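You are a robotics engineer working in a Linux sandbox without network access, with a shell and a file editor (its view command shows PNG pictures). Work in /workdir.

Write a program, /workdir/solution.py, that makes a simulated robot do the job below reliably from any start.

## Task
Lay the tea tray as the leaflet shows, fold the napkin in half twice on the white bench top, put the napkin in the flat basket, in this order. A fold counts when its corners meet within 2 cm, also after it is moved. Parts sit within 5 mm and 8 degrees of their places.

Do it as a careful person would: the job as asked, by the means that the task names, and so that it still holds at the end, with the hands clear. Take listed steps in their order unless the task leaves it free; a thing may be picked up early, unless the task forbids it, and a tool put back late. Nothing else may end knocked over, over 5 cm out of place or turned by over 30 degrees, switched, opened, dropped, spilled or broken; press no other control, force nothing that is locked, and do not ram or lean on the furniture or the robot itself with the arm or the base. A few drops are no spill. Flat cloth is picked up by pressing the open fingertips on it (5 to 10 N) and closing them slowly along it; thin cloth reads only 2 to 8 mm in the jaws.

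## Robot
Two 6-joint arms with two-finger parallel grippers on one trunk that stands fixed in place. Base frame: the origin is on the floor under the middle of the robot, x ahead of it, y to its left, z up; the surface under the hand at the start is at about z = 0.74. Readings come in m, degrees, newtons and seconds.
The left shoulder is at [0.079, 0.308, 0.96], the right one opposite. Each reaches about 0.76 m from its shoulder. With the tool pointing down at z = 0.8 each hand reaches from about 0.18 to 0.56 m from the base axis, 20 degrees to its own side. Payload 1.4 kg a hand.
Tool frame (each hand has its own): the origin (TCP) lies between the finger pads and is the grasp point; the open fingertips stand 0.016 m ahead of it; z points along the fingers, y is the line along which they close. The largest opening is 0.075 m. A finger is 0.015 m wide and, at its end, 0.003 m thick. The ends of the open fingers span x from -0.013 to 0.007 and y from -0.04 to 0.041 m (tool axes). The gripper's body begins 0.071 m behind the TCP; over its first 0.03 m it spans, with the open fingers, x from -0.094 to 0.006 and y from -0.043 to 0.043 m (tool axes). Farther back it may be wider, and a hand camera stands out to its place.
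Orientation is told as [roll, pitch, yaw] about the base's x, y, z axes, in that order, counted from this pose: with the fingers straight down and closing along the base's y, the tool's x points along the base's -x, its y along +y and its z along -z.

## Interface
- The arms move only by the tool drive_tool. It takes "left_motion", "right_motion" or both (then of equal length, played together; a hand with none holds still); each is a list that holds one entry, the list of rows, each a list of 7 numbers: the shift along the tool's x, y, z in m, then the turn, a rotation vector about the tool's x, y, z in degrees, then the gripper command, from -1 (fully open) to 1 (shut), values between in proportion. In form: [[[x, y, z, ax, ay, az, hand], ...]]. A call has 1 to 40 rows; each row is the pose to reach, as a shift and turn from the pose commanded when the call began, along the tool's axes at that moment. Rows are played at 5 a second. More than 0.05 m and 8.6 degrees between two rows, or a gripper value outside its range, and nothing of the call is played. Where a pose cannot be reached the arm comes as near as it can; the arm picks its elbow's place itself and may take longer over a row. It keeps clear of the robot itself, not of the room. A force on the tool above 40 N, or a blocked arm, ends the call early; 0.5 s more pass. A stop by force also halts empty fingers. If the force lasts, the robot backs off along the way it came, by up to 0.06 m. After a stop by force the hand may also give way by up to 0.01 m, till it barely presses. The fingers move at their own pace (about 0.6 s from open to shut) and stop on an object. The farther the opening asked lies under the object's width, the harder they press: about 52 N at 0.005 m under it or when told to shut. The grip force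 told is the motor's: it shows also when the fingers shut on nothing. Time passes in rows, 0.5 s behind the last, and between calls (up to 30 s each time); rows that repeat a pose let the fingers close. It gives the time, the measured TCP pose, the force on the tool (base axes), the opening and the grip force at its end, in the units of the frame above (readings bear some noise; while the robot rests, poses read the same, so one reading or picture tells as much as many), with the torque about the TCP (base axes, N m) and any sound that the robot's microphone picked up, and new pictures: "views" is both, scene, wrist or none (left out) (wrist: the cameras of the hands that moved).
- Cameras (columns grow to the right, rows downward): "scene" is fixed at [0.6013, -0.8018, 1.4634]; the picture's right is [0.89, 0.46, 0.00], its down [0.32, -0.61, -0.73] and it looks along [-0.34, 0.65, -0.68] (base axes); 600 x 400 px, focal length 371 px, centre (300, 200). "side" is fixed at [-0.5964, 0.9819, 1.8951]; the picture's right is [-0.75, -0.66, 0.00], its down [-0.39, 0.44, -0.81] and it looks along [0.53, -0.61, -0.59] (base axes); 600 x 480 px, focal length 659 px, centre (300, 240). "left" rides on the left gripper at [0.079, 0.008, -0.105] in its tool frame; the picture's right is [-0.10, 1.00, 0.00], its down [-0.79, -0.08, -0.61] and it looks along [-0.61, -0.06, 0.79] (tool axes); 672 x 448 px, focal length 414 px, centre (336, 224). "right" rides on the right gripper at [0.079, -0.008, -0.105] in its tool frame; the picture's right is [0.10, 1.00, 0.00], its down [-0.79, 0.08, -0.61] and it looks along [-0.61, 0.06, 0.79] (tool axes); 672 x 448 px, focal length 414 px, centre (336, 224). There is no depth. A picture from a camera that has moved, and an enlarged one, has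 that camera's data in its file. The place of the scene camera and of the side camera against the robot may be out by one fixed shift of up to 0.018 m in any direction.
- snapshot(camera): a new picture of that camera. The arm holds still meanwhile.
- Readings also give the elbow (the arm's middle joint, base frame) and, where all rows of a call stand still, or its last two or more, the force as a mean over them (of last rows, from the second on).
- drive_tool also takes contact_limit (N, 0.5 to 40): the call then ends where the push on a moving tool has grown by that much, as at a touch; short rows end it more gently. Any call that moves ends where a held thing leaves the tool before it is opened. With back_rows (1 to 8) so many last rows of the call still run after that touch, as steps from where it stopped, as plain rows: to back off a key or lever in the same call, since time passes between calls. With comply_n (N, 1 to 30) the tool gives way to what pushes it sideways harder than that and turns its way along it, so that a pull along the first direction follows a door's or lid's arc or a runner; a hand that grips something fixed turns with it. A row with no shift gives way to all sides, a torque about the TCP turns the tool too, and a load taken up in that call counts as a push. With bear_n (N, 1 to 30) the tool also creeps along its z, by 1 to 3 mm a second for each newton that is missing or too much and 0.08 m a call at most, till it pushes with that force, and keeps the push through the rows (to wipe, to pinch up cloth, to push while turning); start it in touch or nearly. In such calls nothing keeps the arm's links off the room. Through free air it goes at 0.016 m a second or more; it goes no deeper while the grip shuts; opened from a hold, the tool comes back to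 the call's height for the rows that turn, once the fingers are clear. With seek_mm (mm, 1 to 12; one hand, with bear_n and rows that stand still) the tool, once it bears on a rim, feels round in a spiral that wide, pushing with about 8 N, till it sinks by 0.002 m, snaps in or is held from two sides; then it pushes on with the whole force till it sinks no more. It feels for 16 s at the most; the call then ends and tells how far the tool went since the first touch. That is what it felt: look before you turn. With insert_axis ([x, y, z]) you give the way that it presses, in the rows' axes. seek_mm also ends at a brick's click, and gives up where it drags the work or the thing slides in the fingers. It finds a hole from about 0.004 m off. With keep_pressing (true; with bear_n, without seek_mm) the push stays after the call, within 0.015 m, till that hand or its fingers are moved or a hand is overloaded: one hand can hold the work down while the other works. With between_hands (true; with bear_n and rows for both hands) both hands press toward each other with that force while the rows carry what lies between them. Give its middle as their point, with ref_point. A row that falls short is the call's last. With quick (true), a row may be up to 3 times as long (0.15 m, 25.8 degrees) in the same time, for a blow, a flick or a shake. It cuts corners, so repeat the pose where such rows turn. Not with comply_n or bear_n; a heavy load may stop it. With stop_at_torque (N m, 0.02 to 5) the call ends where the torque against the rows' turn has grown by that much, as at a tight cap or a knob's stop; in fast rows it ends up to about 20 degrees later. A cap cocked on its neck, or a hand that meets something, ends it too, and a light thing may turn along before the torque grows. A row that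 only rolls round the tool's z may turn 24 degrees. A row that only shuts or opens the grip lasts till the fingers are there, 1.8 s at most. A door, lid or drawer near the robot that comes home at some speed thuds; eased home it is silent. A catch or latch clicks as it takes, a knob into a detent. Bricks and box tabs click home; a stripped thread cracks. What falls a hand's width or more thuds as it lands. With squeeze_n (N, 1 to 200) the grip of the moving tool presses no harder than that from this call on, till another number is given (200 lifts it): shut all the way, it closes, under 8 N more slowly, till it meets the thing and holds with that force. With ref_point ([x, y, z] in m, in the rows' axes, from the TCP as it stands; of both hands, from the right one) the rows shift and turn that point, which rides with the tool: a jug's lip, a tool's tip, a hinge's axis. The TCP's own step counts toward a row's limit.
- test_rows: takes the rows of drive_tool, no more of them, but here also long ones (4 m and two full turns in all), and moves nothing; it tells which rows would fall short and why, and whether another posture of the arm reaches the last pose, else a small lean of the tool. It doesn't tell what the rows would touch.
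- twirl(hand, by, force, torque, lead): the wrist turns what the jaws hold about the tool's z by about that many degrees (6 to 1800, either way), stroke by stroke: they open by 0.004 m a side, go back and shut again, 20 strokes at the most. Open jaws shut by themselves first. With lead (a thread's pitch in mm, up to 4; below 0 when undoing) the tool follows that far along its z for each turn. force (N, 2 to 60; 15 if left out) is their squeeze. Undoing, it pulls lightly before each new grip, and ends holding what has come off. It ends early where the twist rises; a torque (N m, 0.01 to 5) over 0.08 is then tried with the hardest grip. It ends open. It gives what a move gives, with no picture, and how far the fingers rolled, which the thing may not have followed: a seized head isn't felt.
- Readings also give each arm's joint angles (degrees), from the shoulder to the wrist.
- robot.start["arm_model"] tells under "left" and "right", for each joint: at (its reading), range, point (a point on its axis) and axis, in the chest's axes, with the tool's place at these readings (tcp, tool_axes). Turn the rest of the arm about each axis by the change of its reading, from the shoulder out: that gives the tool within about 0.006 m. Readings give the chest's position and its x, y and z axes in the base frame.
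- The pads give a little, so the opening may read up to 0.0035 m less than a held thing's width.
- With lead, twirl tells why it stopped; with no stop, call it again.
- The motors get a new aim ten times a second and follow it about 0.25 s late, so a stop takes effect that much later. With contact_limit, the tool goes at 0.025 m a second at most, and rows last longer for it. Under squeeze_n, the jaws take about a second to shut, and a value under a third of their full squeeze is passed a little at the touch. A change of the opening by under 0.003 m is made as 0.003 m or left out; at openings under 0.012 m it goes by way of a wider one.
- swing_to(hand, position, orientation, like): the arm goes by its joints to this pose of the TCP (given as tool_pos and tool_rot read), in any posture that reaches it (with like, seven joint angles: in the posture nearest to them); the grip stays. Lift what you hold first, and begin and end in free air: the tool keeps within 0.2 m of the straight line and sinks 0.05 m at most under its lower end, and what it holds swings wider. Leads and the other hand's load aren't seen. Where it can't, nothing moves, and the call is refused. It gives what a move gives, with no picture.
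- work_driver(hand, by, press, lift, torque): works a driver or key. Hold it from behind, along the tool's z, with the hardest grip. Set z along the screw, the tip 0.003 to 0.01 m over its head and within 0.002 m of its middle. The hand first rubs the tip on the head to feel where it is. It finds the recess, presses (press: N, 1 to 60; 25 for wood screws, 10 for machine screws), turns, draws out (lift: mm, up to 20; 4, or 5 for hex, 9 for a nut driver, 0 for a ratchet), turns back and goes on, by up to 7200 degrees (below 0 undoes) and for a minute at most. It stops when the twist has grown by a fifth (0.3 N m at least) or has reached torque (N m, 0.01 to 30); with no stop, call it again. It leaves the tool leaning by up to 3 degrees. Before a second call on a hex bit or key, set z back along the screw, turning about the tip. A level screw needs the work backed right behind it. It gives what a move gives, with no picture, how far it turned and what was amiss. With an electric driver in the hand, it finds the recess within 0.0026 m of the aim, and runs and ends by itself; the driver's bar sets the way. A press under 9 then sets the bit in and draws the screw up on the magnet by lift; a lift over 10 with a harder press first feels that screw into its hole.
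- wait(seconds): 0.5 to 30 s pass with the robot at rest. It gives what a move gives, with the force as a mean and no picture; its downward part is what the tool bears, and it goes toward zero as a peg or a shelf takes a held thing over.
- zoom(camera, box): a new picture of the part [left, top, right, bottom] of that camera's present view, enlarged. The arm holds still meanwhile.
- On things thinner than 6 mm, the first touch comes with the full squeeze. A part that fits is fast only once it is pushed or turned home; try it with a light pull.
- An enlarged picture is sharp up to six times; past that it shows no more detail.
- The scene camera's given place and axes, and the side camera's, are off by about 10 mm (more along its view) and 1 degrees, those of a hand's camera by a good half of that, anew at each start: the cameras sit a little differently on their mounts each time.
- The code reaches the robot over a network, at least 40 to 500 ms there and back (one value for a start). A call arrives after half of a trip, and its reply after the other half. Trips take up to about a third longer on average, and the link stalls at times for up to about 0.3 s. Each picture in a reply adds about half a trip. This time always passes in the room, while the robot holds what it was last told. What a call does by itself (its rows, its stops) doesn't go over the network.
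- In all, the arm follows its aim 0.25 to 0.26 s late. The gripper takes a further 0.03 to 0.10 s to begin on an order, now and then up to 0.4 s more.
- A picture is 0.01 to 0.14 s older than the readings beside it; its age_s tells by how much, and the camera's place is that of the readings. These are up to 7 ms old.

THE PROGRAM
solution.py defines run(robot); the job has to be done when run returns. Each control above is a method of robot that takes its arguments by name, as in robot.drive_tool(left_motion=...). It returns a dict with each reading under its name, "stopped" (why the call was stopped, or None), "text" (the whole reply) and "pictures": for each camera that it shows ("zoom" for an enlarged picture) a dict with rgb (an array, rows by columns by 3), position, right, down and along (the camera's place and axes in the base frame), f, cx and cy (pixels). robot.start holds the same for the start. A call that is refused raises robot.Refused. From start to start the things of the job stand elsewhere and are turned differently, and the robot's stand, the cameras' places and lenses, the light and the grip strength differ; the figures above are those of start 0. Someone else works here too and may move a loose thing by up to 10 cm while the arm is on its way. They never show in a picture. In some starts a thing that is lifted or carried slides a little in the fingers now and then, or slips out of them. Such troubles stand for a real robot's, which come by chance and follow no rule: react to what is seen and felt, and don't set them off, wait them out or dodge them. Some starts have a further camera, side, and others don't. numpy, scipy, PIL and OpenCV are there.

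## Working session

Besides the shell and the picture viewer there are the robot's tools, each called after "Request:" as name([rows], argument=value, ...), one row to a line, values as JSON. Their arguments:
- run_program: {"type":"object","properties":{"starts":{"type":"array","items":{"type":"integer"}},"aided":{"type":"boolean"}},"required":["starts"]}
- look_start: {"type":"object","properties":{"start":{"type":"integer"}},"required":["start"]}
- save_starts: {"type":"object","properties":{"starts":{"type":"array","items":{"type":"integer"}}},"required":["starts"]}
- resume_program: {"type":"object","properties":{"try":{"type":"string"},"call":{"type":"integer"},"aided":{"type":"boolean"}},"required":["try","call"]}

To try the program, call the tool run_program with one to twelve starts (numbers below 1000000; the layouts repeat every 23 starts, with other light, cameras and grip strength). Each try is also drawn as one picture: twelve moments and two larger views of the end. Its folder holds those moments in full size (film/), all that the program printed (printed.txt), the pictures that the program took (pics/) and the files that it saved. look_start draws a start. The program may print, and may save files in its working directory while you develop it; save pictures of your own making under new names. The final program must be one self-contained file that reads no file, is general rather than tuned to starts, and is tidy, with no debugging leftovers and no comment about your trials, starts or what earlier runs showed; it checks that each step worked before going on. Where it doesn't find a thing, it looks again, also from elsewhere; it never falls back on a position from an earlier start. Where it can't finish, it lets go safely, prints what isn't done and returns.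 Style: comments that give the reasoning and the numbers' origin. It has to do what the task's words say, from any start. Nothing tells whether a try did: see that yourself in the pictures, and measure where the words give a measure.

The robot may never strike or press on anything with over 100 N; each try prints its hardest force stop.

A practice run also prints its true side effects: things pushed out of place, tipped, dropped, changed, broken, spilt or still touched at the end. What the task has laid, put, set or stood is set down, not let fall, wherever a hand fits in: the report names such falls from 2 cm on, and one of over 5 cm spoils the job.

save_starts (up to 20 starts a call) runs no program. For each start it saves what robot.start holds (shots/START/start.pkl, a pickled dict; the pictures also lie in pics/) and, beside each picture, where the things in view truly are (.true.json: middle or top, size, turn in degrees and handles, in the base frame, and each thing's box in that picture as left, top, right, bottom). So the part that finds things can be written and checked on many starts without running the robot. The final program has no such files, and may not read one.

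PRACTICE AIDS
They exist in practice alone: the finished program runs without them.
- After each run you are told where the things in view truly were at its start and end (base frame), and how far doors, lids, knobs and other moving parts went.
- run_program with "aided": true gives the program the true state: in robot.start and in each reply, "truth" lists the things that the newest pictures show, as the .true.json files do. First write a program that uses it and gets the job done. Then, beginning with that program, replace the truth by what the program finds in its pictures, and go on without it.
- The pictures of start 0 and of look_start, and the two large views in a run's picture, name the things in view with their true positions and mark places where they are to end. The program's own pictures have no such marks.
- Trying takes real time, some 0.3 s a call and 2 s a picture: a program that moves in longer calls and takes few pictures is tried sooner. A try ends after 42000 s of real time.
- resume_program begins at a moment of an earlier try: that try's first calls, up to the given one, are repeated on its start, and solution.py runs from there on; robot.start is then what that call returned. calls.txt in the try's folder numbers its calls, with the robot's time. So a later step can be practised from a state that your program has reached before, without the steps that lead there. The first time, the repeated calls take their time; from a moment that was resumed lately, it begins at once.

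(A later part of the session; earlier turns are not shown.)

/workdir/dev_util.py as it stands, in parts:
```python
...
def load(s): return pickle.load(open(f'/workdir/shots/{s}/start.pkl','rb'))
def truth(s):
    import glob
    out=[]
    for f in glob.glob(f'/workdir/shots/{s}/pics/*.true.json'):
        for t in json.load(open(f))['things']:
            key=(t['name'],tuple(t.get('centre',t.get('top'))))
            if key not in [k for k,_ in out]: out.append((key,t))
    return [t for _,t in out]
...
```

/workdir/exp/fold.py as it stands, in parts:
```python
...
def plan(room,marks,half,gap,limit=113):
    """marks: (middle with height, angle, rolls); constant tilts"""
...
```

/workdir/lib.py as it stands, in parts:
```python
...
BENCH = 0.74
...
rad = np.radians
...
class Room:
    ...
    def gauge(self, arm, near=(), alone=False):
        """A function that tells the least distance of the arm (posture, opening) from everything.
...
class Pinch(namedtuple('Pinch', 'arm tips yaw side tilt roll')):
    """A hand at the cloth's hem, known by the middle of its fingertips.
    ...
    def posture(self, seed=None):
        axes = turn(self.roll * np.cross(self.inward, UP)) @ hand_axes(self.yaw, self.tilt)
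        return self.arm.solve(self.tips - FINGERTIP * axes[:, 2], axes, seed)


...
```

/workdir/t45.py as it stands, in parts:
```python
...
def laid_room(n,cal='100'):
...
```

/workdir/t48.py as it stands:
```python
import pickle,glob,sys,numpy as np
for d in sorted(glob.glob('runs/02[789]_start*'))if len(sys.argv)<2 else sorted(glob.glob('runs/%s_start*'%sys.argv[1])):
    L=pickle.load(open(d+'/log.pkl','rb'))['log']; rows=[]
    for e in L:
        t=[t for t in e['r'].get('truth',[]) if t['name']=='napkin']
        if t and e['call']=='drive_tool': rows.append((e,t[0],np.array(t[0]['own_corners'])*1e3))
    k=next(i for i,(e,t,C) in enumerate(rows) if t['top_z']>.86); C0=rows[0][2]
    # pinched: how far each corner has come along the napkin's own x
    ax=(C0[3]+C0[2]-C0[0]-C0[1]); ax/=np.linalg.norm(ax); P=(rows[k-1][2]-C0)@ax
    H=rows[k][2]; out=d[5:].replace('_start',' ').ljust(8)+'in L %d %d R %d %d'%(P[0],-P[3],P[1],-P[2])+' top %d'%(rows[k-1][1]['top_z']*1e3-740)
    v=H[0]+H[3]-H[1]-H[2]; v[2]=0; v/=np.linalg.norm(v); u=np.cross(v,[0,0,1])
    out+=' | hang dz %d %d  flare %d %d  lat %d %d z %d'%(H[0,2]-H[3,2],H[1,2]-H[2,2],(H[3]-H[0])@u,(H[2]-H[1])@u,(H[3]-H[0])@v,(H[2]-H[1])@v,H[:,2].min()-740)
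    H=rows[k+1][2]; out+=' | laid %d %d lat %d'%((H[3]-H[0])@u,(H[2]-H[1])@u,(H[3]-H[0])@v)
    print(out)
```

```bash
cd /workdir && sed -i "s/k=next(i for i,(e,t,C) in enumerate(rows) if t\['top_z'\]>.86); C0=rows\[0\]\[2\]/k=next((i for i,(e,t,C) in enumerate(rows) if t['top_z']>.86),None)\n    if k is None or k+1>=len(rows): continue\n    C0=rows[0][2]/" t48.py && python3 t48.py; cat seq.py; cat t44.py
```

```text
027 0   in L 24 25 R 21 20 top 31 | hang dz -5 0  flare 11 3  lat -4 -2 z 14 | laid 18 4 lat 2
027 103 in L 27 21 R 18 24 top 27 | hang dz -5 5  flare 13 31  lat -5 -7 z 16 | laid 10 12 lat -7
027 104 in L 25 24 R 19 27 top 30 | hang dz -7 -7  flare 3 5  lat -7 -6 z 15 | laid -2 0 lat -7
027 108 in L 23 24 R 27 20 top 30 | hang dz -4 -4  flare 7 13  lat -8 -5 z 14 | laid 0 1 lat -5
027 111 in L 28 21 R 19 24 top 27 | hang dz -6 -8  flare 0 12  lat -5 -5 z 11 | laid -1 0 lat -6
027 18  in L 22 25 R 19 23 top 27 | hang dz 2 1  flare 2 11  lat -6 -3 z 4 | laid 8 4 lat -2
027 21  in L 24 26 R 21 22 top 29 | hang dz 1 -8  flare -1 21  lat -6 -5 z 16 | laid 0 1 lat -5
028 100 in L 27 23 R 16 27 top 27 | hang dz -11 3  flare 21 6  lat -2 -1 z 13 | laid -7 5 lat -2
028 102 in L 27 23 R 23 20 top 29 | hang dz -10 3  flare 31 3  lat -4 -2 z 12 | laid -1 7 lat -3
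028 103 in L 27 22 R 17 25 top 27 | hang dz -7 -5  flare 8 10  lat -8 -5 z 10 | laid 0 1 lat -4
028 104 in L 25 24 R 18 26 top 28 | hang dz -6 -4  flare 6 7  lat -6 -4 z 10 | laid 0 0 lat -6
028 106 in L 23 26 R 18 25 top 26 | hang dz -4 -4  flare 25 10  lat -4 -4 z 14 | laid 0 4 lat -2
028 108 in L 24 24 R 26 20 top 29 | hang dz -4 -4  flare 10 15  lat -5 -5 z 13 | laid 27 1 lat -7
028 11  in L 26 24 R 25 18 top 27 | hang dz -15 3  flare 31 0  lat -3 0 z 12 | laid -9 5 lat -3
028 111 in L 27 21 R 18 24 top 26 | hang dz -3 -7  flare 14 12  lat -9 -7 z 15 | laid -2 0 lat -9
028 112 in L 27 23 R 16 26 top 25 | hang dz -4 -5  flare 11 10  lat -4 -3 z 14 | laid -3 0 lat -3
028 19  in L 24 24 R 20 23 top 26 | hang dz -3 -6  flare 20 12  lat -7 -6 z 13 | laid 0 1 lat -4
028 21  in L 23 26 R 22 23 top 29 | hang dz 0 -8  flare 5 11  lat -8 -6 z 17 | laid 1 2 lat -5
028 8   in L 30 22 R 43 38 top 29 | hang dz -7 -18  flare 26 8  lat -7 -33 z 19 | laid 19 4 lat -8
029 0   in L 23 25 R 24 23 top 31 | hang dz -11 0  flare 29 13  lat -3 0 z 17 | laid 0 6 lat -3
029 100 in L 29 20 R 17 26 top 27 | hang dz -6 3  flare 12 10  lat -7 -3 z 18 | laid 3 7 lat -3
029 102 in L 28 22 R 23 20 top 29 | hang dz -8 2  flare 6 3  lat -5 -3 z 17 | laid 1 8 lat -3
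029 103 in L 28 22 R 17 25 top 26 | hang dz -7 3  flare 18 2  lat -4 -1 z 13 | laid 24 8 lat -8
029 108 in L 24 24 R 24 20 top 29 | hang dz -9 3  flare 0 8  lat -4 -3 z 14 | laid -2 8 lat -4
029 11  in L 26 24 R 23 20 top 26 | hang dz -8 3  flare 11 3  lat -3 -2 z 14 | laid 2 6 lat -4
029 111 in L 27 21 R 22 23 top 29 | hang dz -8 2  flare 25 1  lat -4 -1 z 16 | laid 1 8 lat -4
029 19  in L 25 23 R 24 34 top 25 | hang dz -6 -10  flare 1 24  lat -8 -15 z 19 | laid 10 22 lat -4
029 2   in L 53 33 R 21 20 top 26 | hang dz -1 1  flare 45 4  lat -25 -11 z 18 | laid 28 5 lat -22
029 21  in L 24 25 R 20 23 top 28 | hang dz -6 3  flare 37 8  lat -5 -1 z 15 | laid 3 9 lat -5
029 6   in L 58 30 R 20 22 top 28 | hang dz 7 -1  flare 18 14  lat -23 -14 z 22 | laid 23 9 lat -14
029 8   in L 27 22 R 14 26 top 27 | hang dz -6 3  flare 5 10  lat -4 -1 z 17 | laid 1 9 lat -3
import sys
from dev_util import *
# seq.py cols scale tag run:start,...  all pictures of a tag ; optional slice a:b
cols=int(sys.argv[1]); sc=float(sys.argv[2]); ims=[];lab=[]
for spec in sys.argv[3:]:
    run,starts,tag,*sl=spec.split('/')
    for s in starts.split(','):
        L=loadlog(f'{run}_start{s}'); es=[e for e in L['log'] if e['r'].get('pictures') and e['tag']==tag]
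        if sl: es=[es[int(i)] for i in sl[0].split(',') if -len(es)<=int(i)<len(es)]
        for e in es:
            im=pic(e)['rgb']
            if e['args'].get('camera') in('left','right'): im=im[::-1,::-1]
            ims.append(cv2.resize(im,(int(672*sc),int(448*sc)),interpolation=cv2.INTER_AREA)); lab.append(f"{s} {e['n']} {e['args'].get('camera','')[:1]}")
sheet(ims,cols,'v/a.png',lab)
# dry run of the napkin experiment with a kinematic stand-in
import sys,os,time; from fake import *
src=open('solution.py').read().replace("open('trace.txt','w',buffering=1)","None")
G={}; exec(src,G); verbose=len(sys.argv)>2
class FB(G['Body']):
    def __init__(s,r): s.left,s.right=s.arms=G['Arm'](r.start,'left'),G['Arm'](r.start,'right'); s.n=0; s.worst=1
    def play(s,tracks,gaps=None,pushes=None,**o):
        n=len(next(iter(tracks.values()))); s.n+=n+3
        for a,t in tracks.items():
            rows=np.array(a.rows(t,np.broadcast_to((gaps or {}).get(a,a.jaws),n),np.broadcast_to((pushes or {}).get(a,0.),n))[0]); prev=np.zeros(7)
            for r in rows:
                if np.linalg.norm(r[:3]-prev[:3])>.05 or np.linalg.norm(turn_of(turn(rad(r[3:6]))@turn(rad(prev[3:6])).T))>rad(8.6): import traceback; print('BIGROW',[f.name+":"+str(f.lineno) for f in traceback.extract_stack()[1:-1]]); break
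                prev=r
        for i in range(n):
            for a,t in tracks.items(): a.q=a.goal=np.array(t[i])
            (c,r),(c2,r2)=(G['arm_balls'](a,a.q,.02) for a in s.arms); v=(cdist(c,c2)-r[:,None]-r2).min(); s.worst=min(s.worst,v)
            if v<0 and i==n-1: import traceback; print("CLASH",round(v,3),[f.name+":"+str(f.lineno) for f in traceback.extract_stack()[1:-1]])
        for a in tracks:
            a.force=np.array([0,0,np.ravel((pushes or {}).get(a,0.))[-1]])
            if gaps and a in gaps: a.jaws=np.ravel(gaps[a])[-1]; a.gap=max(a.jaws,.003)
        return True
    def look(s,arm): return arm.pose()
    def renew_aim(s,arm): pass
    def settle(s,*a,**k): pass
    def take(s,r): return r
S={}
def trace(*a):
    if a[0]=='FIRST': S['first']=a[1],rad(a[2]),a[3]
    if a[0]=='SECOND': S['H']=a[1]; S['sign']=1 if a[4]=='left' else -1; S['H']=a[1]+[.135,0,0]
    if verbose or a[0] in('FIRST','SECOND','THIRD','skip','GAVE UP') or 'Traceback' in str(a[0]): print(*a,end=' | ')
G['Body']=FB; G['trace']=trace; G['shot']=lambda *a:None; G['save_room']=lambda r,room: print(' rows',room.body.n,'arms apart',round(room.body.worst,3))
nap0=G['nap']
def fake_nap(robot,label=''):
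    C=nap0(robot,'').copy()
    if os.environ.get('STRIP') and S.setdefault('n',[0]).append(0) is None and len(S['n'])>2: return np.array([.451,C[:,1].mean(),BENCH])+np.outer([1,-1,-1,1],[0,.152,0])
    if 'H' in S: C=np.tile(S['H']+[0,.075*S['sign'],0],(4,1))
    elif 'first' in S: m,ang,d=S['first']; C=m-.074*d*flat(ang)+np.outer([1,-1,-1,1],flat(ang+np.pi/2))*.152
    return C
G['nap']=fake_nap
for n in (sys.argv[1].split(',')):
    class R: start=dict(load(int(n)%23),truth=truth(int(n)%23)); Refused=Exception; wait=lambda **k:dict(R.start,pictures={})
    G['trace']=trace; S.clear(); G['os'].getcwd=lambda:'start'+n; print(n,end=' '); t0=time.time(); G['run'](R); print('   %.0fs'%(time.time()-t0))
```

```bash
cd /workdir && cat > t49.py <<'E'
import pickle,sys,numpy as np
np.set_printoptions(linewidth=200,precision=0,suppress=True)
for d in sys.argv[1:]:
    L=pickle.load(open('runs/%s/log.pkl'%d.replace('/','_start'),'rb'))['log']; print(d); k=None
    for e in L:
        t=[t for t in e['r'].get('truth',[]) if t['name']=='napkin']
        if t and e['call']=='drive_tool':
            C=np.array(t[0]['own_corners'])*1e3-[0,0,740]; r=e['r']
            if k is None and t[0]['top_z']>.86: k=e['n']
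            if k is not None and e['n']>k+3: break
            if t[0]['top_z']>.747: print(e['n'],*[c.round().astype(int).tolist() for c in C],'top %d'%(t[0]['top_z']*1e3-740),'g %.1f %.1f'%(r['left_finger_gap']*1e3,r['right_finger_gap']*1e3),np.array(r['left_tool_rot']),np.array(r['right_tool_rot']),r['stopped'] or '')
E
python3 t49.py 029/103 029/2 029/6 029/19 029/111 | cut -c1-220
```

```text
029/103
12 [257, 159, 2] [247, -144, 1] [503, -153, 1] [508, 150, 1] top 18 g 2.0 2.0 [ -1.  -8. -90.] [ -3. -10.  86.] 
13 [257, 159, 2] [247, -144, 1] [503, -153, 1] [508, 150, 1] top 18 g 2.0 2.0 [ -1.  -8. -90.] [ -3. -10.  86.] 
14 [257, 159, 2] [247, -144, 1] [503, -153, 1] [508, 150, 1] top 18 g 2.0 2.0 [ -0.  -8. -90.] [ -3. -10.  86.] 
15 [258, 160, 2] [244, -143, 1] [504, -154, 1] [509, 149, 1] top 26 g 2.0 2.0 [ -0.  -8. -90.] [ -3. -10.  86.] 
16 [491, 158, 18] [479, -144, 16] [481, -146, 13] [509, 152, 25] top 166 g 2.0 2.0 [  0.  -8. -88.] [ -3. -10.  87.] 
17 [423, 162, 1] [442, -141, 1] [450, -151, 2] [447, 152, 1] top 27 g 2.0 2.0 [  0.  -8. -88.] [ -3. -10.  87.] 
18 [421, 163, 1] [443, -140, 1] [450, -150, 2] [447, 152, 1] top 26 g 2.0 2.0 [  0.  -8. -88.] [ -3. -10.  87.] 
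19 [417, 165, 1] [443, -137, 1] [450, -148, 2] [444, 154, 1] top 17 g 39.8 39.8 [  0.  -8. -88.] [ -2. -10.  87.] 
029/2
12 [343, 212, 2] [321, -90, 1] [585, -93, 1] [568, 207, 1] top 18 g 2.1 2.1 [ -3.   1. -85.] [ 0. -9. 91.] 
13 [343, 212, 2] [321, -90, 1] [585, -93, 1] [568, 207, 1] top 18 g 1.8 1.8 [ -3.   1. -85.] [ 0. -9. 91.] 
14 [343, 212, 2] [322, -90, 1] [585, -93, 1] [568, 207, 1] top 18 g 1.8 1.8 [ -2.   1. -85.] [-0. -9. 91.] 
15 [340, 216, 2] [324, -87, 1] [586, -93, 1] [558, 208, 1] top 26 g 1.8 1.8 [ -2.   1. -85.] [ -1. -10.  91.] 
16 [485, 217, 40] [482, -84, 19] [486, -96, 18] [528, 188, 41] top 168 g 1.8 1.8 [ -2.   1. -87.] [ -1. -10.  90.] 
17 [405, 227, 1] [452, -73, 1] [456, -96, 1] [432, 202, 1] top 27 g 1.8 1.8 [ -1.   1. -88.] [ -0. -10.  89.] 
18 [402, 227, 1] [452, -73, 1] [456, -96, 1] [429, 202, 1] top 26 g 1.8 1.8 [ -1.   1. -88.] [ -0. -10.  89.] 
19 [404, 228, 1] [452, -71, 1] [457, -95, 1] [430, 203, 1] top 22 g 39.9 40.2 [ -2.   1. -87.] [ 0. -9. 89.] 
029/6
12 [277, 277, 3] [215, -18, 1] [474, -59, 1] [495, 243, 1] top 17 g 1.9 1.9 [ -1.   2. -98.] [ 1. -7. 79.] 
13 [277, 277, 3] [215, -18, 1] [474, -59, 1] [495, 243, 1] top 17 g 1.9 1.8 [ -1.   2. -98.] [ 1. -7. 79.] 
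14 [277, 278, 3] [215, -18, 1] [474, -59, 1] [495, 243, 1] top 17 g 1.9 1.8 [ -0.   3. -98.] [ 0. -8. 79.] 
15 [278, 282, 3] [217, -14, 1] [475, -58, 1] [490, 244, 1] top 28 g 1.8 1.8 [  0.   2. -98.] [ 0. -8. 80.] 
16 [504, 268, 46] [488, -32, 22] [502, -47, 23] [521, 243, 39] top 169 g 1.8 1.8 [  1.   2. -92.] [-12.  -9.  87.] 
17 [410, 273, 1] [445, -27, 1] [453, -45, 1] [433, 257, 1] top 31 g 1.8 1.8 [  1.   2. -92.] [ 0. -8. 85.] 
18 [408, 274, 1] [446, -27, 1] [453, -46, 1] [434, 256, 1] top 26 g 1.8 1.8 [  1.   2. -92.] [ 0. -8. 85.] 
19 [409, 272, 1] [446, -28, 1] [452, -47, 1] [435, 254, 1] top 25 g 39.4 40.0 [  0.   2. -92.] [ 0. -7. 85.] 
029/19
12 [331, 104, 2] [305, -198, 1] [552, -223, 1] [582, 78, 1] top 17 g 2.0 1.8 [  1.   1. -94.] [-2. -9. 83.] 
13 [331, 104, 2] [306, -198, 1] [552, -223, 1] [582, 78, 1] top 17 g 1.8 1.6 [  1.   1. -94.] [-2. -9. 83.] 
14 [331, 104, 2] [306, -198, 1] [552, -223, 1] [582, 78, 1] top 17 g 1.8 1.6 [  1.   1. -94.] [-2. -9. 83.] 
15 [330, 103, 2] [308, -200, 1] [552, -225, 1] [583, 76, 1] top 25 g 1.8 1.6 [  1.   1. -94.] [-2. -9. 84.] 
16 [498, 87, 19] [494, -205, 23] [519, -220, 33] [500, 79, 25] top 165 g 1.8 1.6 [ 13.  -0. -90.] [ -2. -10.  88.] 
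17 [439, 85, 1] [420, -217, 1] [443, -221, 1] [450, 81, 1] top 31 g 1.8 1.6 [  2.   0. -89.] [ -2. -10.  89.] 
18 [435, 88, 1] [420, -214, 1] [443, -218, 1] [446, 83, 1] top 28 g 1.8 1.6 [  2.   0. -90.] [ -2. -10.  89.] 
19 [436, 85, 1] [412, -218, 1] [443, -223, 1] [448, 78, 1] top 31 g 39.6 39.6 [  1.   1. -90.] [-1. -9. 89.] 
029/111
12 [317, 103, 2] [294, -199, 1] [575, -224, 1] [594, 78, 1] top 17 g 31.2 31.0 [  1.   2. -95.] [-0. -8. 84.] 
13 [333, 104, 2] [305, -198, 1] [561, -224, 1] [583, 77, 1] top 19 g 3.8 1.9 [  1.   2. -95.] [-0. -8. 84.] 
14 [333, 104, 2] [305, -198, 1] [561, -224, 1] [584, 77, 1] top 19 g 1.9 1.9 [  1.   2. -95.] [-1. -8. 84.] 
15 [332, 104, 2] [307, -198, 1] [564, -223, 1] [586, 79, 1] top 29 g 1.9 1.9 [  1.   2. -95.] [-1. -8. 84.] 
16 [476, 93, 16] [479, -209, 18] [480, -211, 16] [501, 88, 24] top 167 g 1.9 1.9 [ 13.   1. -89.] [-1. -8. 89.] 
17 [448, 92, 1] [445, -210, 1] [453, -214, 2] [449, 87, 1] top 28 g 1.9 1.9 [  1.   1. -89.] [-1. -8. 89.] 
18 [448, 92, 1] [445, -210, 1] [453, -214, 2] [449, 87, 1] top 25 g 1.9 1.9 [  1.   1. -90.] [-1. -8. 89.] 
19 [448, 93, 1] [445, -210, 1] [453, -214, 2] [449, 88, 1] top 18 g 39.6 40.3 [  1.   1. -89.] [-1. -8. 89.] 
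```

```bash
cd /workdir && cat > t49.py <<'E'
import pickle,sys,numpy as np
np.set_printoptions(linewidth=200,precision=0,suppress=True)
for d in sys.argv[1:]:
    run,s,a,b=d.split('/')
    L=pickle.load(open('runs/%s_start%s/log.pkl'%(run,s),'rb'))['log']; print(d); k=None
    for e in L[int(a)-1:int(b)]:
        t=[t for t in e['r'].get('truth',[]) if t['name']=='napkin']; r=e['r']
        if t and e['call']=='drive_tool':
            C=np.array(t[0]['own_corners'])*1e3-[0,0,740]
            print(e['n'],len((e['args'].get('left_motion') or e['args'].get('right_motion'))[0]),*[c.round().astype(int).tolist() for c in C],'top %d'%(t[0]['top_z']*1e3-740),'g %.1f %.1f'%(r['left_finger_gap']*1e3,r['right_finger_gap']*1e3),np.array(r['left_tool_pos'])*1e3,np.array(r['right_tool_pos'])*1e3,'F %.0f %.0f'%(r['left_force'][2],r['right_force'][2]),r['stopped'] or '')
E
python3 t49.py 029/2/3/12 029/6/3/12 029/19/6/12 029/103/6/12 | cut -c1-220
```

```text
029/2/3/12
3 15 [287, 199, 2] [303, -103, 1] [607, -93, 1] [591, 209, 1] top 2 g 54.9 75.0 [443. 179. 806.] [ 278. -439.  954.] F 0 0 
4 16 [287, 199, 2] [303, -103, 1] [607, -93, 1] [591, 209, 1] top 2 g 54.9 54.9 [443. 178. 806.] [450. -68. 809.] F 1 1 
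5 4 [287, 199, 2] [303, -103, 1] [607, -93, 1] [591, 209, 1] top 2 g 54.9 54.9 [441. 180. 768.] [451. -68. 771.] F 1 1 
6 1 [287, 199, 2] [303, -103, 1] [607, -93, 1] [591, 209, 1] top 2 g 54.9 54.9 [442. 182. 766.] [450. -71. 766.] F 1 1 
7 1 [287, 199, 2] [303, -103, 1] [607, -93, 1] [591, 209, 1] top 2 g 54.9 54.9 [441. 184. 767.] [449. -72. 768.] F -1 -2 
8 1 [287, 199, 2] [303, -103, 1] [607, -93, 1] [591, 209, 1] top 2 g 54.9 54.9 [444. 182. 768.] [454. -70. 770.] F -2 -1 
9 5 [287, 199, 2] [303, -103, 1] [607, -93, 1] [591, 209, 1] top 2 g 54.9 54.9 [444. 181. 756.] [453. -71. 758.] F 4 2 
10 5 [287, 199, 2] [303, -103, 1] [607, -93, 1] [591, 209, 1] top 2 g 54.9 54.9 [444. 182. 756.] [452. -71. 757.] F 7 8 
11 4 [287, 199, 2] [303, -103, 1] [607, -93, 1] [591, 209, 1] top 2 g 54.9 54.9 [444. 181. 756.] [451. -70. 756.] F 11 11 
12 1 [343, 212, 2] [321, -90, 1] [585, -93, 1] [568, 207, 1] top 18 g 2.1 2.1 [440. 182. 755.] [450. -71. 756.] F 10 10 
029/6/3/12
3 17 [218, 269, 2] [195, -32, 1] [497, -62, 1] [520, 239, 1] top 2 g 55.0 75.0 [374. 224. 807.] [ 297. -404.  954.] F 3 0 
4 14 [218, 269, 2] [195, -32, 1] [497, -62, 1] [520, 239, 1] top 2 g 55.0 55.0 [373. 224. 807.] [344. -26. 809.] F 2 0 
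5 4 [218, 269, 2] [195, -32, 1] [497, -62, 1] [520, 239, 1] top 2 g 55.0 55.0 [373. 224. 770.] [342. -27. 771.] F 4 3 
6 1 [218, 269, 2] [195, -32, 1] [497, -62, 1] [520, 239, 1] top 2 g 55.0 55.0 [373. 226. 769.] [344. -27. 769.] F 1 1 
7 1 [218, 269, 2] [195, -32, 1] [497, -62, 1] [520, 239, 1] top 2 g 55.0 55.0 [375. 226. 769.] [342. -28. 770.] F 2 -0 
8 1 [218, 269, 2] [195, -32, 1] [497, -62, 1] [520, 239, 1] top 2 g 55.0 55.0 [376. 225. 770.] [342. -27. 770.] F -1 0 
9 5 [218, 269, 2] [195, -32, 1] [497, -62, 1] [520, 239, 1] top 2 g 55.0 55.0 [375. 225. 758.] [343. -26. 759.] F 4 5 
10 4 [218, 269, 2] [195, -32, 1] [497, -62, 1] [520, 239, 1] top 2 g 54.9 54.9 [375. 225. 757.] [343. -26. 759.] F 8 8 
11 4 [218, 269, 2] [195, -32, 1] [497, -62, 1] [520, 239, 1] top 2 g 54.9 54.9 [374. 224. 757.] [342. -26. 759.] F 9 10 
12 1 [277, 277, 3] [215, -18, 1] [474, -59, 1] [495, 243, 1] top 17 g 1.9 1.9 [372. 225. 756.] [342. -25. 758.] F 11 10 
029/19/6/12
6 1 [304, 103, 2] [284, -198, 1] [587, -225, 1] [607, 77, 1] top 2 g 55.0 55.0 [459.  60. 768.] [ 435. -185.  770.] F 1 2 
7 1 [304, 103, 2] [284, -198, 1] [587, -225, 1] [607, 77, 1] top 2 g 55.0 55.0 [458.  59. 769.] [ 435. -183.  770.] F -1 1 
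8 1 [304, 103, 2] [284, -198, 1] [587, -225, 1] [607, 77, 1] top 2 g 55.0 55.0 [457.  62. 766.] [ 435. -183.  770.] F -2 1 
9 5 [304, 103, 2] [284, -198, 1] [587, -225, 1] [607, 77, 1] top 2 g 55.0 55.0 [458.  61. 759.] [ 436. -183.  758.] F 5 5 
10 4 [304, 103, 2] [284, -198, 1] [587, -225, 1] [607, 77, 1] top 2 g 55.0 54.8 [457.  60. 759.] [ 436. -182.  758.] F 7 7 
11 4 [304, 103, 2] [284, -198, 1] [587, -225, 1] [607, 77, 1] top 2 g 54.8 54.8 [457.  60. 758.] [ 436. -182.  757.] F 10 10 
12 1 [331, 104, 2] [305, -198, 1] [552, -223, 1] [582, 78, 1] top 17 g 2.0 1.8 [456.  60. 758.] [ 436. -182.  758.] F 10 12 
029/103/6/12
6 1 [229, 158, 2] [226, -145, 1] [530, -153, 1] [532, 149, 1] top 2 g 55.0 55.0 [381. 129. 767.] [ 371. -113.  774.] F 0 1 
7 1 [229, 158, 2] [226, -145, 1] [530, -153, 1] [532, 149, 1] top 2 g 55.0 55.0 [384. 126. 769.] [ 372. -113.  775.] F -0 -2 
8 1 [229, 158, 2] [226, -145, 1] [530, -153, 1] [532, 149, 1] top 2 g 55.0 55.0 [385. 126. 769.] [ 369. -114.  774.] F -1 -2 
9 5 [229, 158, 2] [226, -145, 1] [530, -153, 1] [532, 149, 1] top 2 g 55.0 55.0 [384. 127. 757.] [ 369. -113.  761.] F 6 3 
10 5 [229, 158, 2] [226, -145, 1] [530, -153, 1] [532, 149, 1] top 2 g 55.0 55.0 [383. 128. 757.] [ 368. -114.  760.] F 7 10 
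11 4 [229, 158, 2] [226, -145, 1] [530, -153, 1] [532, 149, 1] top 2 g 55.0 55.0 [383. 127. 756.] [ 368. -114.  759.] F 12 11 
12 1 [257, 159, 2] [247, -144, 1] [503, -153, 1] [508, 150, 1] top 18 g 2.0 2.0 [380. 129. 756.] [ 369. -114.  759.] F 10 11 
```

```bash
cd /workdir && cat t46.py; cat fake.py; python3 - <<'E'
from dev_util import *
for s in range(23):
    T={t['name']:t for t in truth(s)}; n=T['napkin']; b=[t for k,t in T.items() if 'basket' in k][0]; tr=[t for k,t in T.items() if 'tray' in k][0]
    C=np.array(n['own_corners']); c=C.mean(0)
    print(s,'nap %.3f %.3f %4.1f'%(c[0],c[1],np.degrees(np.arctan2(*(C[3]-C[0])[1::-1]))),'basket %.3f %.3f %d'%(*b['centre'][:2],b['yaw']),'tray %.3f %.3f %d'%(*tr['centre'][:2],tr['yaw']))
print(n)
E
```

```text
from t45 import *
room,C=laid_room(8); room.tray=room.basket=None; room.parts=[]
arms=room.body.arms; G={a:room.gauge(a,alone=True) for a in arms}
def ok(x,y,z,ang,roll,tl=24,tr=24,half=.055):
    for a,t in zip(arms,(tl,tr)):
        q=Pinch(a,np.array([x,y,BENCH+z])+a.sign*half*flat(ang+np.pi/2),ang-a.sign*np.pi/2,a.sign,rad(t),rad(roll)).posture()
        if q is None or q[2]<rad(38) or abs(q[5])>rad(113) or G[a](q,0.)<.003: return False
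    return True
xs=np.arange(.22,.60,.02); print(' '*28,''.join('%d'%(int(x*100+.5)//10) for x in xs))
for ang in (0,):
  for y in (.08,-.03,-.13):
    for z in (.01,.15):
        print('ang %3d y %5.2f z %.2f roll'%(ang,y,z),*['%3d '%r+''.join('.#'[ok(x,y,z,rad(ang),r)] for x in xs) for r in (20,30,48,55)])
"""kinematic stand-in for the robot, to test planning offline"""
from dev_util import *
from lib import *
import time
class FakeBody(Body):
    def __init__(s,start):
        s.left,s.right=s.arms=Arm(start,'left'),Arm(start,'right'); s.n=0
    def play(s,tracks,gaps=None,**o):
        for a,t in tracks.items():
            s.n+=len(t); a.q=a.goal=np.array(t[-1]); 
            if gaps and a in gaps: a.jaws=a.gap=np.ravel(gaps[a])[-1]
        return True
    def look(s,arm): return arm.pose()
    def renew_aim(s,arm): pass
    def settle(s,*a,**k): pass
if __name__=='__main__':
  for n in (0,6,11,17):
    B=FakeBody(load(n)); room=Room(B); T={t['name']:t for t in truth(n)}; t0=time.time()
    def sh(vs): print(' '.join('-' if v is None else '(%.2f %.2f %.2f|%d %d)'%(*v[0],np.degrees(heading(v[1][:,1]))-90,np.degrees(np.arccos(-v[1][2,2]))) for v in vs),B.n,round(time.time()-t0,1))
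    for arm,nm in ((B.left,'tea tray'),(B.right,'flat basket')):
        room.park(B.other(arm))
        if n==0: sh(overview(room,arm,OVERVIEW))
        sh([room.peer(arm,np.array(T[nm]['centre']),*l) for l in ROUND_LOOKS])
    sh([room.peer(arm,np.array(T['tea tray']['centre']),*l) for l in SIDE_LOOKS])Traceback (most recent call last):
  File "<stdin>", line 5, in <module>
KeyError: 'centre'
```

```bash
cd /workdir && cat t45.py; python3 - <<'E'
from dev_util import *
for s in range(23):
    T={t['name']:t for t in truth(s)}; n=T['napkin']; b=T['flat basket']; tr=T['tea tray']
    C=np.array(n['own_corners']); c=C.mean(0); g=lambda t:t.get('centre',t.get('top',t.get('middle')))
    print(s,'nap %.3f %.3f %4.1f'%(c[0],c[1],np.degrees(np.arctan2(*(C[3]-C[0])[1::-1]))),'basket %.3f %.3f %d'%(*g(b)[:2],b['yaw']),'tray',np.round(g(tr) or [0,0],3)[:2],tr.get('yaw'))
print(n); print(b)
E
```

```text
import sys,os,time; from fake import *
exec(open('solution.py').read().replace("open('trace.txt','w',buffering=1)","None")); trace=lambda *a:None
def laid_room(n,cal='100'):
    st=load(n); T=truth(n)
    class B: pass
    B.arms=B.left,B.right=Arm(st,'left'),Arm(st,'right'); B.other=lambda a: B.arms[a is B.left]
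    for a in B.arms:
        o,sh,m,r=map(np.array,CALS[cal][a.side]); a.offset,a.shift,a.mount,a.mount_axes=o,sh,m,turn(r)
    room=Room(B); room.unknown=0; room.leaflet=Leaflet([.72,0,BENCH],0.,1.); N={t['name']:t for t in T}
    room.tray,room.basket=(K(*N[k]['centre'][:2],rad(N[k]['yaw'])) for K,k in((Tray,'tea tray'),(Basket,'flat basket')))
    for kind,xy in((TEAPOT,(-.045,.035)),(TIN,(.075,.05)),(CUP,(-.075,-.058)),(CUP,(0,-.058)),(CUP,(.075,-.058))):
        room.parts.append(Part(kind,at_height(room.tray.place+room.tray.axes@[*xy,0],TRAY_FLOOR),room.tray.axes))
    return room,np.array(N['napkin']['own_corners'])
if __name__=='__main__':
  for n in map(int,sys.argv[1].split(',')):
    room,C=laid_room(n); c=C.mean(0); print(n,c.round(2))
    for al in (40,50,60,75) if c[1]<.02 else (-40,-50,-60,-75):
      print(' al',al,' y',(c[1]+np.arange(.08,-.1,-.02)).round(2))
      for x in (.45,.425,.40):
        s=''
        for y in c[1]+np.arange(.08,-.1,-.02):
            m,a=np.array([x,y,BENCH]),rad(al)
            if free_room(room,m,a,np.array([.08,.152]),min(.235,c[0]-.16))<.005: s+='    #  '; continue
            s+='   '+'.2'[all(plan(room,[end_mark(m,a,i)],.056,.045,112) for i in(.015,.04))]+''.join('.+-'[d*bool(plan(room,[lay_marks(m,a,d)[i] for i in(-1,0)]+[(at_height(c,BENCH+.001),0.,(0,))],.122,0.))] for d in(1,-1))+' '
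        print('  ',x,s)
0 nap 0.379 -0.148 -1.7 basket 0.283 -0.450 -91 tray [0.309 0.223] -93.0
1 nap 0.429 -0.048 -1.7 basket 0.339 -0.380 -94 tray [0.345 0.298] -93.0
2 nap 0.447 0.053  1.9 basket 0.354 -0.275 -99 tray [0.367 0.387] -87.0
3 nap 0.379 -0.048 -1.7 basket 0.350 -0.370 13 tray [0.308 0.285] -87.0
4 nap 0.324 -0.085 -0.9 basket 0.290 -0.390 -91 tray [0.308 0.239] -96.0
5 nap 0.421 -0.051  2.4 basket 0.352 -0.350 -102 tray [0.364 0.256] -90.0
6 nap 0.358 0.104 -5.7 basket 0.355 -0.203 -102 tray [0.322 0.469] 88.0
7 nap 0.350 -0.147 -3.8 basket 0.291 -0.420 -90 tray [0.285 0.219] -83.0
8 nap 0.379 0.002 -1.7 basket 0.299 -0.322 -93 tray [0.321 0.421] -77.0
9 nap 0.379 -0.148 -1.7 basket 0.306 -0.435 -92 tray [0.347 0.134] -180.0
10 nap 0.379 0.002 -1.7 basket 0.290 -0.309 -86 tray [0.298 0.346] -91.0
11 nap 0.379 0.002 -1.7 basket 0.283 -0.289 -91 tray [0.373 0.486] 86.0
12 nap 0.364 -0.109  1.5 basket 0.294 -0.393 -85 tray [0.365 0.238] -81.0
13 nap 0.367 -0.012 -0.6 basket 0.294 -0.296 -89 tray [0.285 0.334] -90.0
14 nap 0.358 -0.045 -4.3 basket 0.325 -0.329 -83 tray [0.327 0.254] -98.0
15 nap 0.475 0.047 -0.9 basket 0.351 -0.223 -84 tray [0.349 0.373] -93.0
16 nap 0.379 -0.048 -1.7 basket 0.287 -0.361 -91 tray [0.301 0.243] -93.0
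17 nap 0.380 -0.145 -1.9 basket 0.359 -0.460 -91 tray [0.338 0.159] -89.0
18 nap 0.411 -0.156  0.8 basket 0.380 -0.426 -98 tray [0.351 0.151] -85.0
19 nap 0.445 -0.061 -4.9 basket 0.342 -0.336 -84 tray [0.363 0.283] -90.0
20 nap 0.452 -0.140  0.8 basket 0.320 -0.442 -91 tray [0.319 0.146] -95.0
21 nap 0.410 -0.043 -1.5 basket 0.366 -0.320 -92 tray [0.368 0.238] -90.0
22 nap 0.405 -0.109  0.4 basket 0.293 -0.398 -84 tray [0.307 0.204] -90.0
{'name': 'napkin', 'centre': [0.41, -0.112, 0.74], 'corners': [[0.553, 0.043, 0.741], [0.25, 0.041, 0.742], [0.257, -0.261, 0.741], [0.561, -0.26, 0.741]], 'top_z': 0.742, 'own_corners': [[0.25, 0.041, 0.742], [0.257, -0.261, 0.741], [0.561, -0.26, 0.741], [0.553, 0.043, 0.741]], 'lies_open': 1.0, 'box': [253, 159, 403, 310]}
{'name': 'flat basket', 'centre': [0.293, -0.398, 0.754], 'size': [0.195, 0.195, 0.028], 'yaw': -84.0, 'tilt': 0, 'foot_top_z': [0.74, 0.768], 'box': [415, 238, 515, 331]}
```

```bash
cd /workdir && cat > t50.py <<'E'
from t45 import *
room,C=laid_room(8); room.tray=room.basket=None; room.parts=[]
arms=room.body.arms; G={a:room.gauge(a,alone=True) for a in arms}
def ok(x,y,z,roll,t,dy=0,el=36,half=.055):
    for a in arms:
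        q=Pinch(a,np.array([x,y+a.sign*half,BENCH+z]),-a.sign*rad(90-dy),a.sign,rad(t),rad(roll)).posture()
        if q is None or q[2]<rad(el) or abs(q[5])>rad(113) or G[a](q,0.)<.003: return False
    return True
xs=np.arange(.22,.62,.01)
def span(f):
    g=[x for x in xs if f(x)]; return '%.2f-%.2f'%(g[0],g[-1]) if g else '    -    '
for y in (.03,-.03,-.08):
    for t in (24,32,40):
        print('y',y,'tilt',t,'roll -3:',span(lambda x:ok(x,y,.001,-3,t)),'el28',span(lambda x:ok(x,y,.001,-3,t,el=28)),'yaw15',span(lambda x:ok(x,y,.001,-3,t,15)),'| roll 20 z.04',span(lambda x:ok(x,y,.04,20,t)),'roll 20 z.11',span(lambda x:ok(x,y,.11,20,t)),'| 30',span(lambda x:ok(x,y,.012,30,t)),'45',span(lambda x:ok(x,y,.012,45,t)))
print('near/far grasp')
for half in (.122,.11):
  for y in (.1,.05,0,-.05,-.1,-.15):
    print(half,y,*[ '%d:'%s+''.join('.#'[bool(plan(room,[(np.array([x,y,BENCH+.001]),s*np.pi/2,(0,))],half,.055))] for x in np.arange(.33,.48,.015)) for s in (1,-1)])
E
time python3 t50.py
```

```text
y 0.03 tilt 24 roll -3: 0.23-0.53 el28 0.23-0.54 yaw15 0.23-0.55 | roll 20 z.04 0.26-0.61 roll 20 z.11 0.22-0.61 | 30 0.28-0.61 45 0.31-0.61
y 0.03 tilt 32 roll -3: 0.23-0.55 el28 0.23-0.55 yaw15 0.24-0.57 | roll 20 z.04 0.26-0.61 roll 20 z.11 0.22-0.61 | 30 0.28-0.61 45 0.31-0.61
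y 0.03 tilt 40 roll -3: 0.23-0.56 el28 0.23-0.56 yaw15 0.24-0.59 | roll 20 z.04 0.26-0.61 roll 20 z.11 0.22-0.61 | 30 0.28-0.61 45 0.31-0.61
y -0.03 tilt 24 roll -3: 0.23-0.51 el28 0.23-0.52 yaw15 0.23-0.53 | roll 20 z.04 0.26-0.61 roll 20 z.11 0.22-0.60 | 30 0.28-0.61 45 0.31-0.61
y -0.03 tilt 32 roll -3: 0.23-0.53 el28 0.23-0.54 yaw15 0.24-0.56 | roll 20 z.04 0.26-0.61 roll 20 z.11 0.22-0.61 | 30 0.28-0.61 45 0.31-0.61
y -0.03 tilt 40 roll -3: 0.23-0.54 el28 0.23-0.55 yaw15 0.24-0.58 | roll 20 z.04 0.26-0.61 roll 20 z.11 0.22-0.61 | 30 0.28-0.61 45 0.33-0.61
y -0.08 tilt 24 roll -3: 0.23-0.49 el28 0.23-0.49 yaw15 0.23-0.51 | roll 20 z.04 0.26-0.58 roll 20 z.11 0.22-0.57 | 30 0.28-0.61 45 0.31-0.61
y -0.08 tilt 32 roll -3: 0.23-0.51 el28 0.23-0.52 yaw15 0.24-0.54 | roll 20 z.04 0.27-0.60 roll 20 z.11 0.22-0.59 | 30 0.29-0.61 45 0.32-0.61
y -0.08 tilt 40 roll -3: 0.23-0.53 el28 0.23-0.53 yaw15 0.24-0.56 | roll 20 z.04 0.28-0.61 roll 20 z.11 0.25-0.60 | 30 0.30-0.61 45 0.35-0.61
near/far grasp
0.122 0.1 1:.......... -1:...#######
0.122 0.05 1:..#.#..### -1:...#######
0.122 0 1:..######## -1:...#.#####
0.122 -0.05 1:..######## -1:.......##.
0.122 -0.1 1:..######## -1:..........
0.122 -0.15 1:..######## -1:..........
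0.11 0.1 1:.......... -1:....######
0.11 0.05 1:......#### -1:....######
0.11 0 1:.....##### -1:.....#####
0.11 -0.05 1:..#.###### -1:.......##.
0.11 -0.1 1:..######## -1:..........
0.11 -0.15 1:..######## -1:..........
real	0m18.455s
user	0m18.501s
sys	0m0.080s
```

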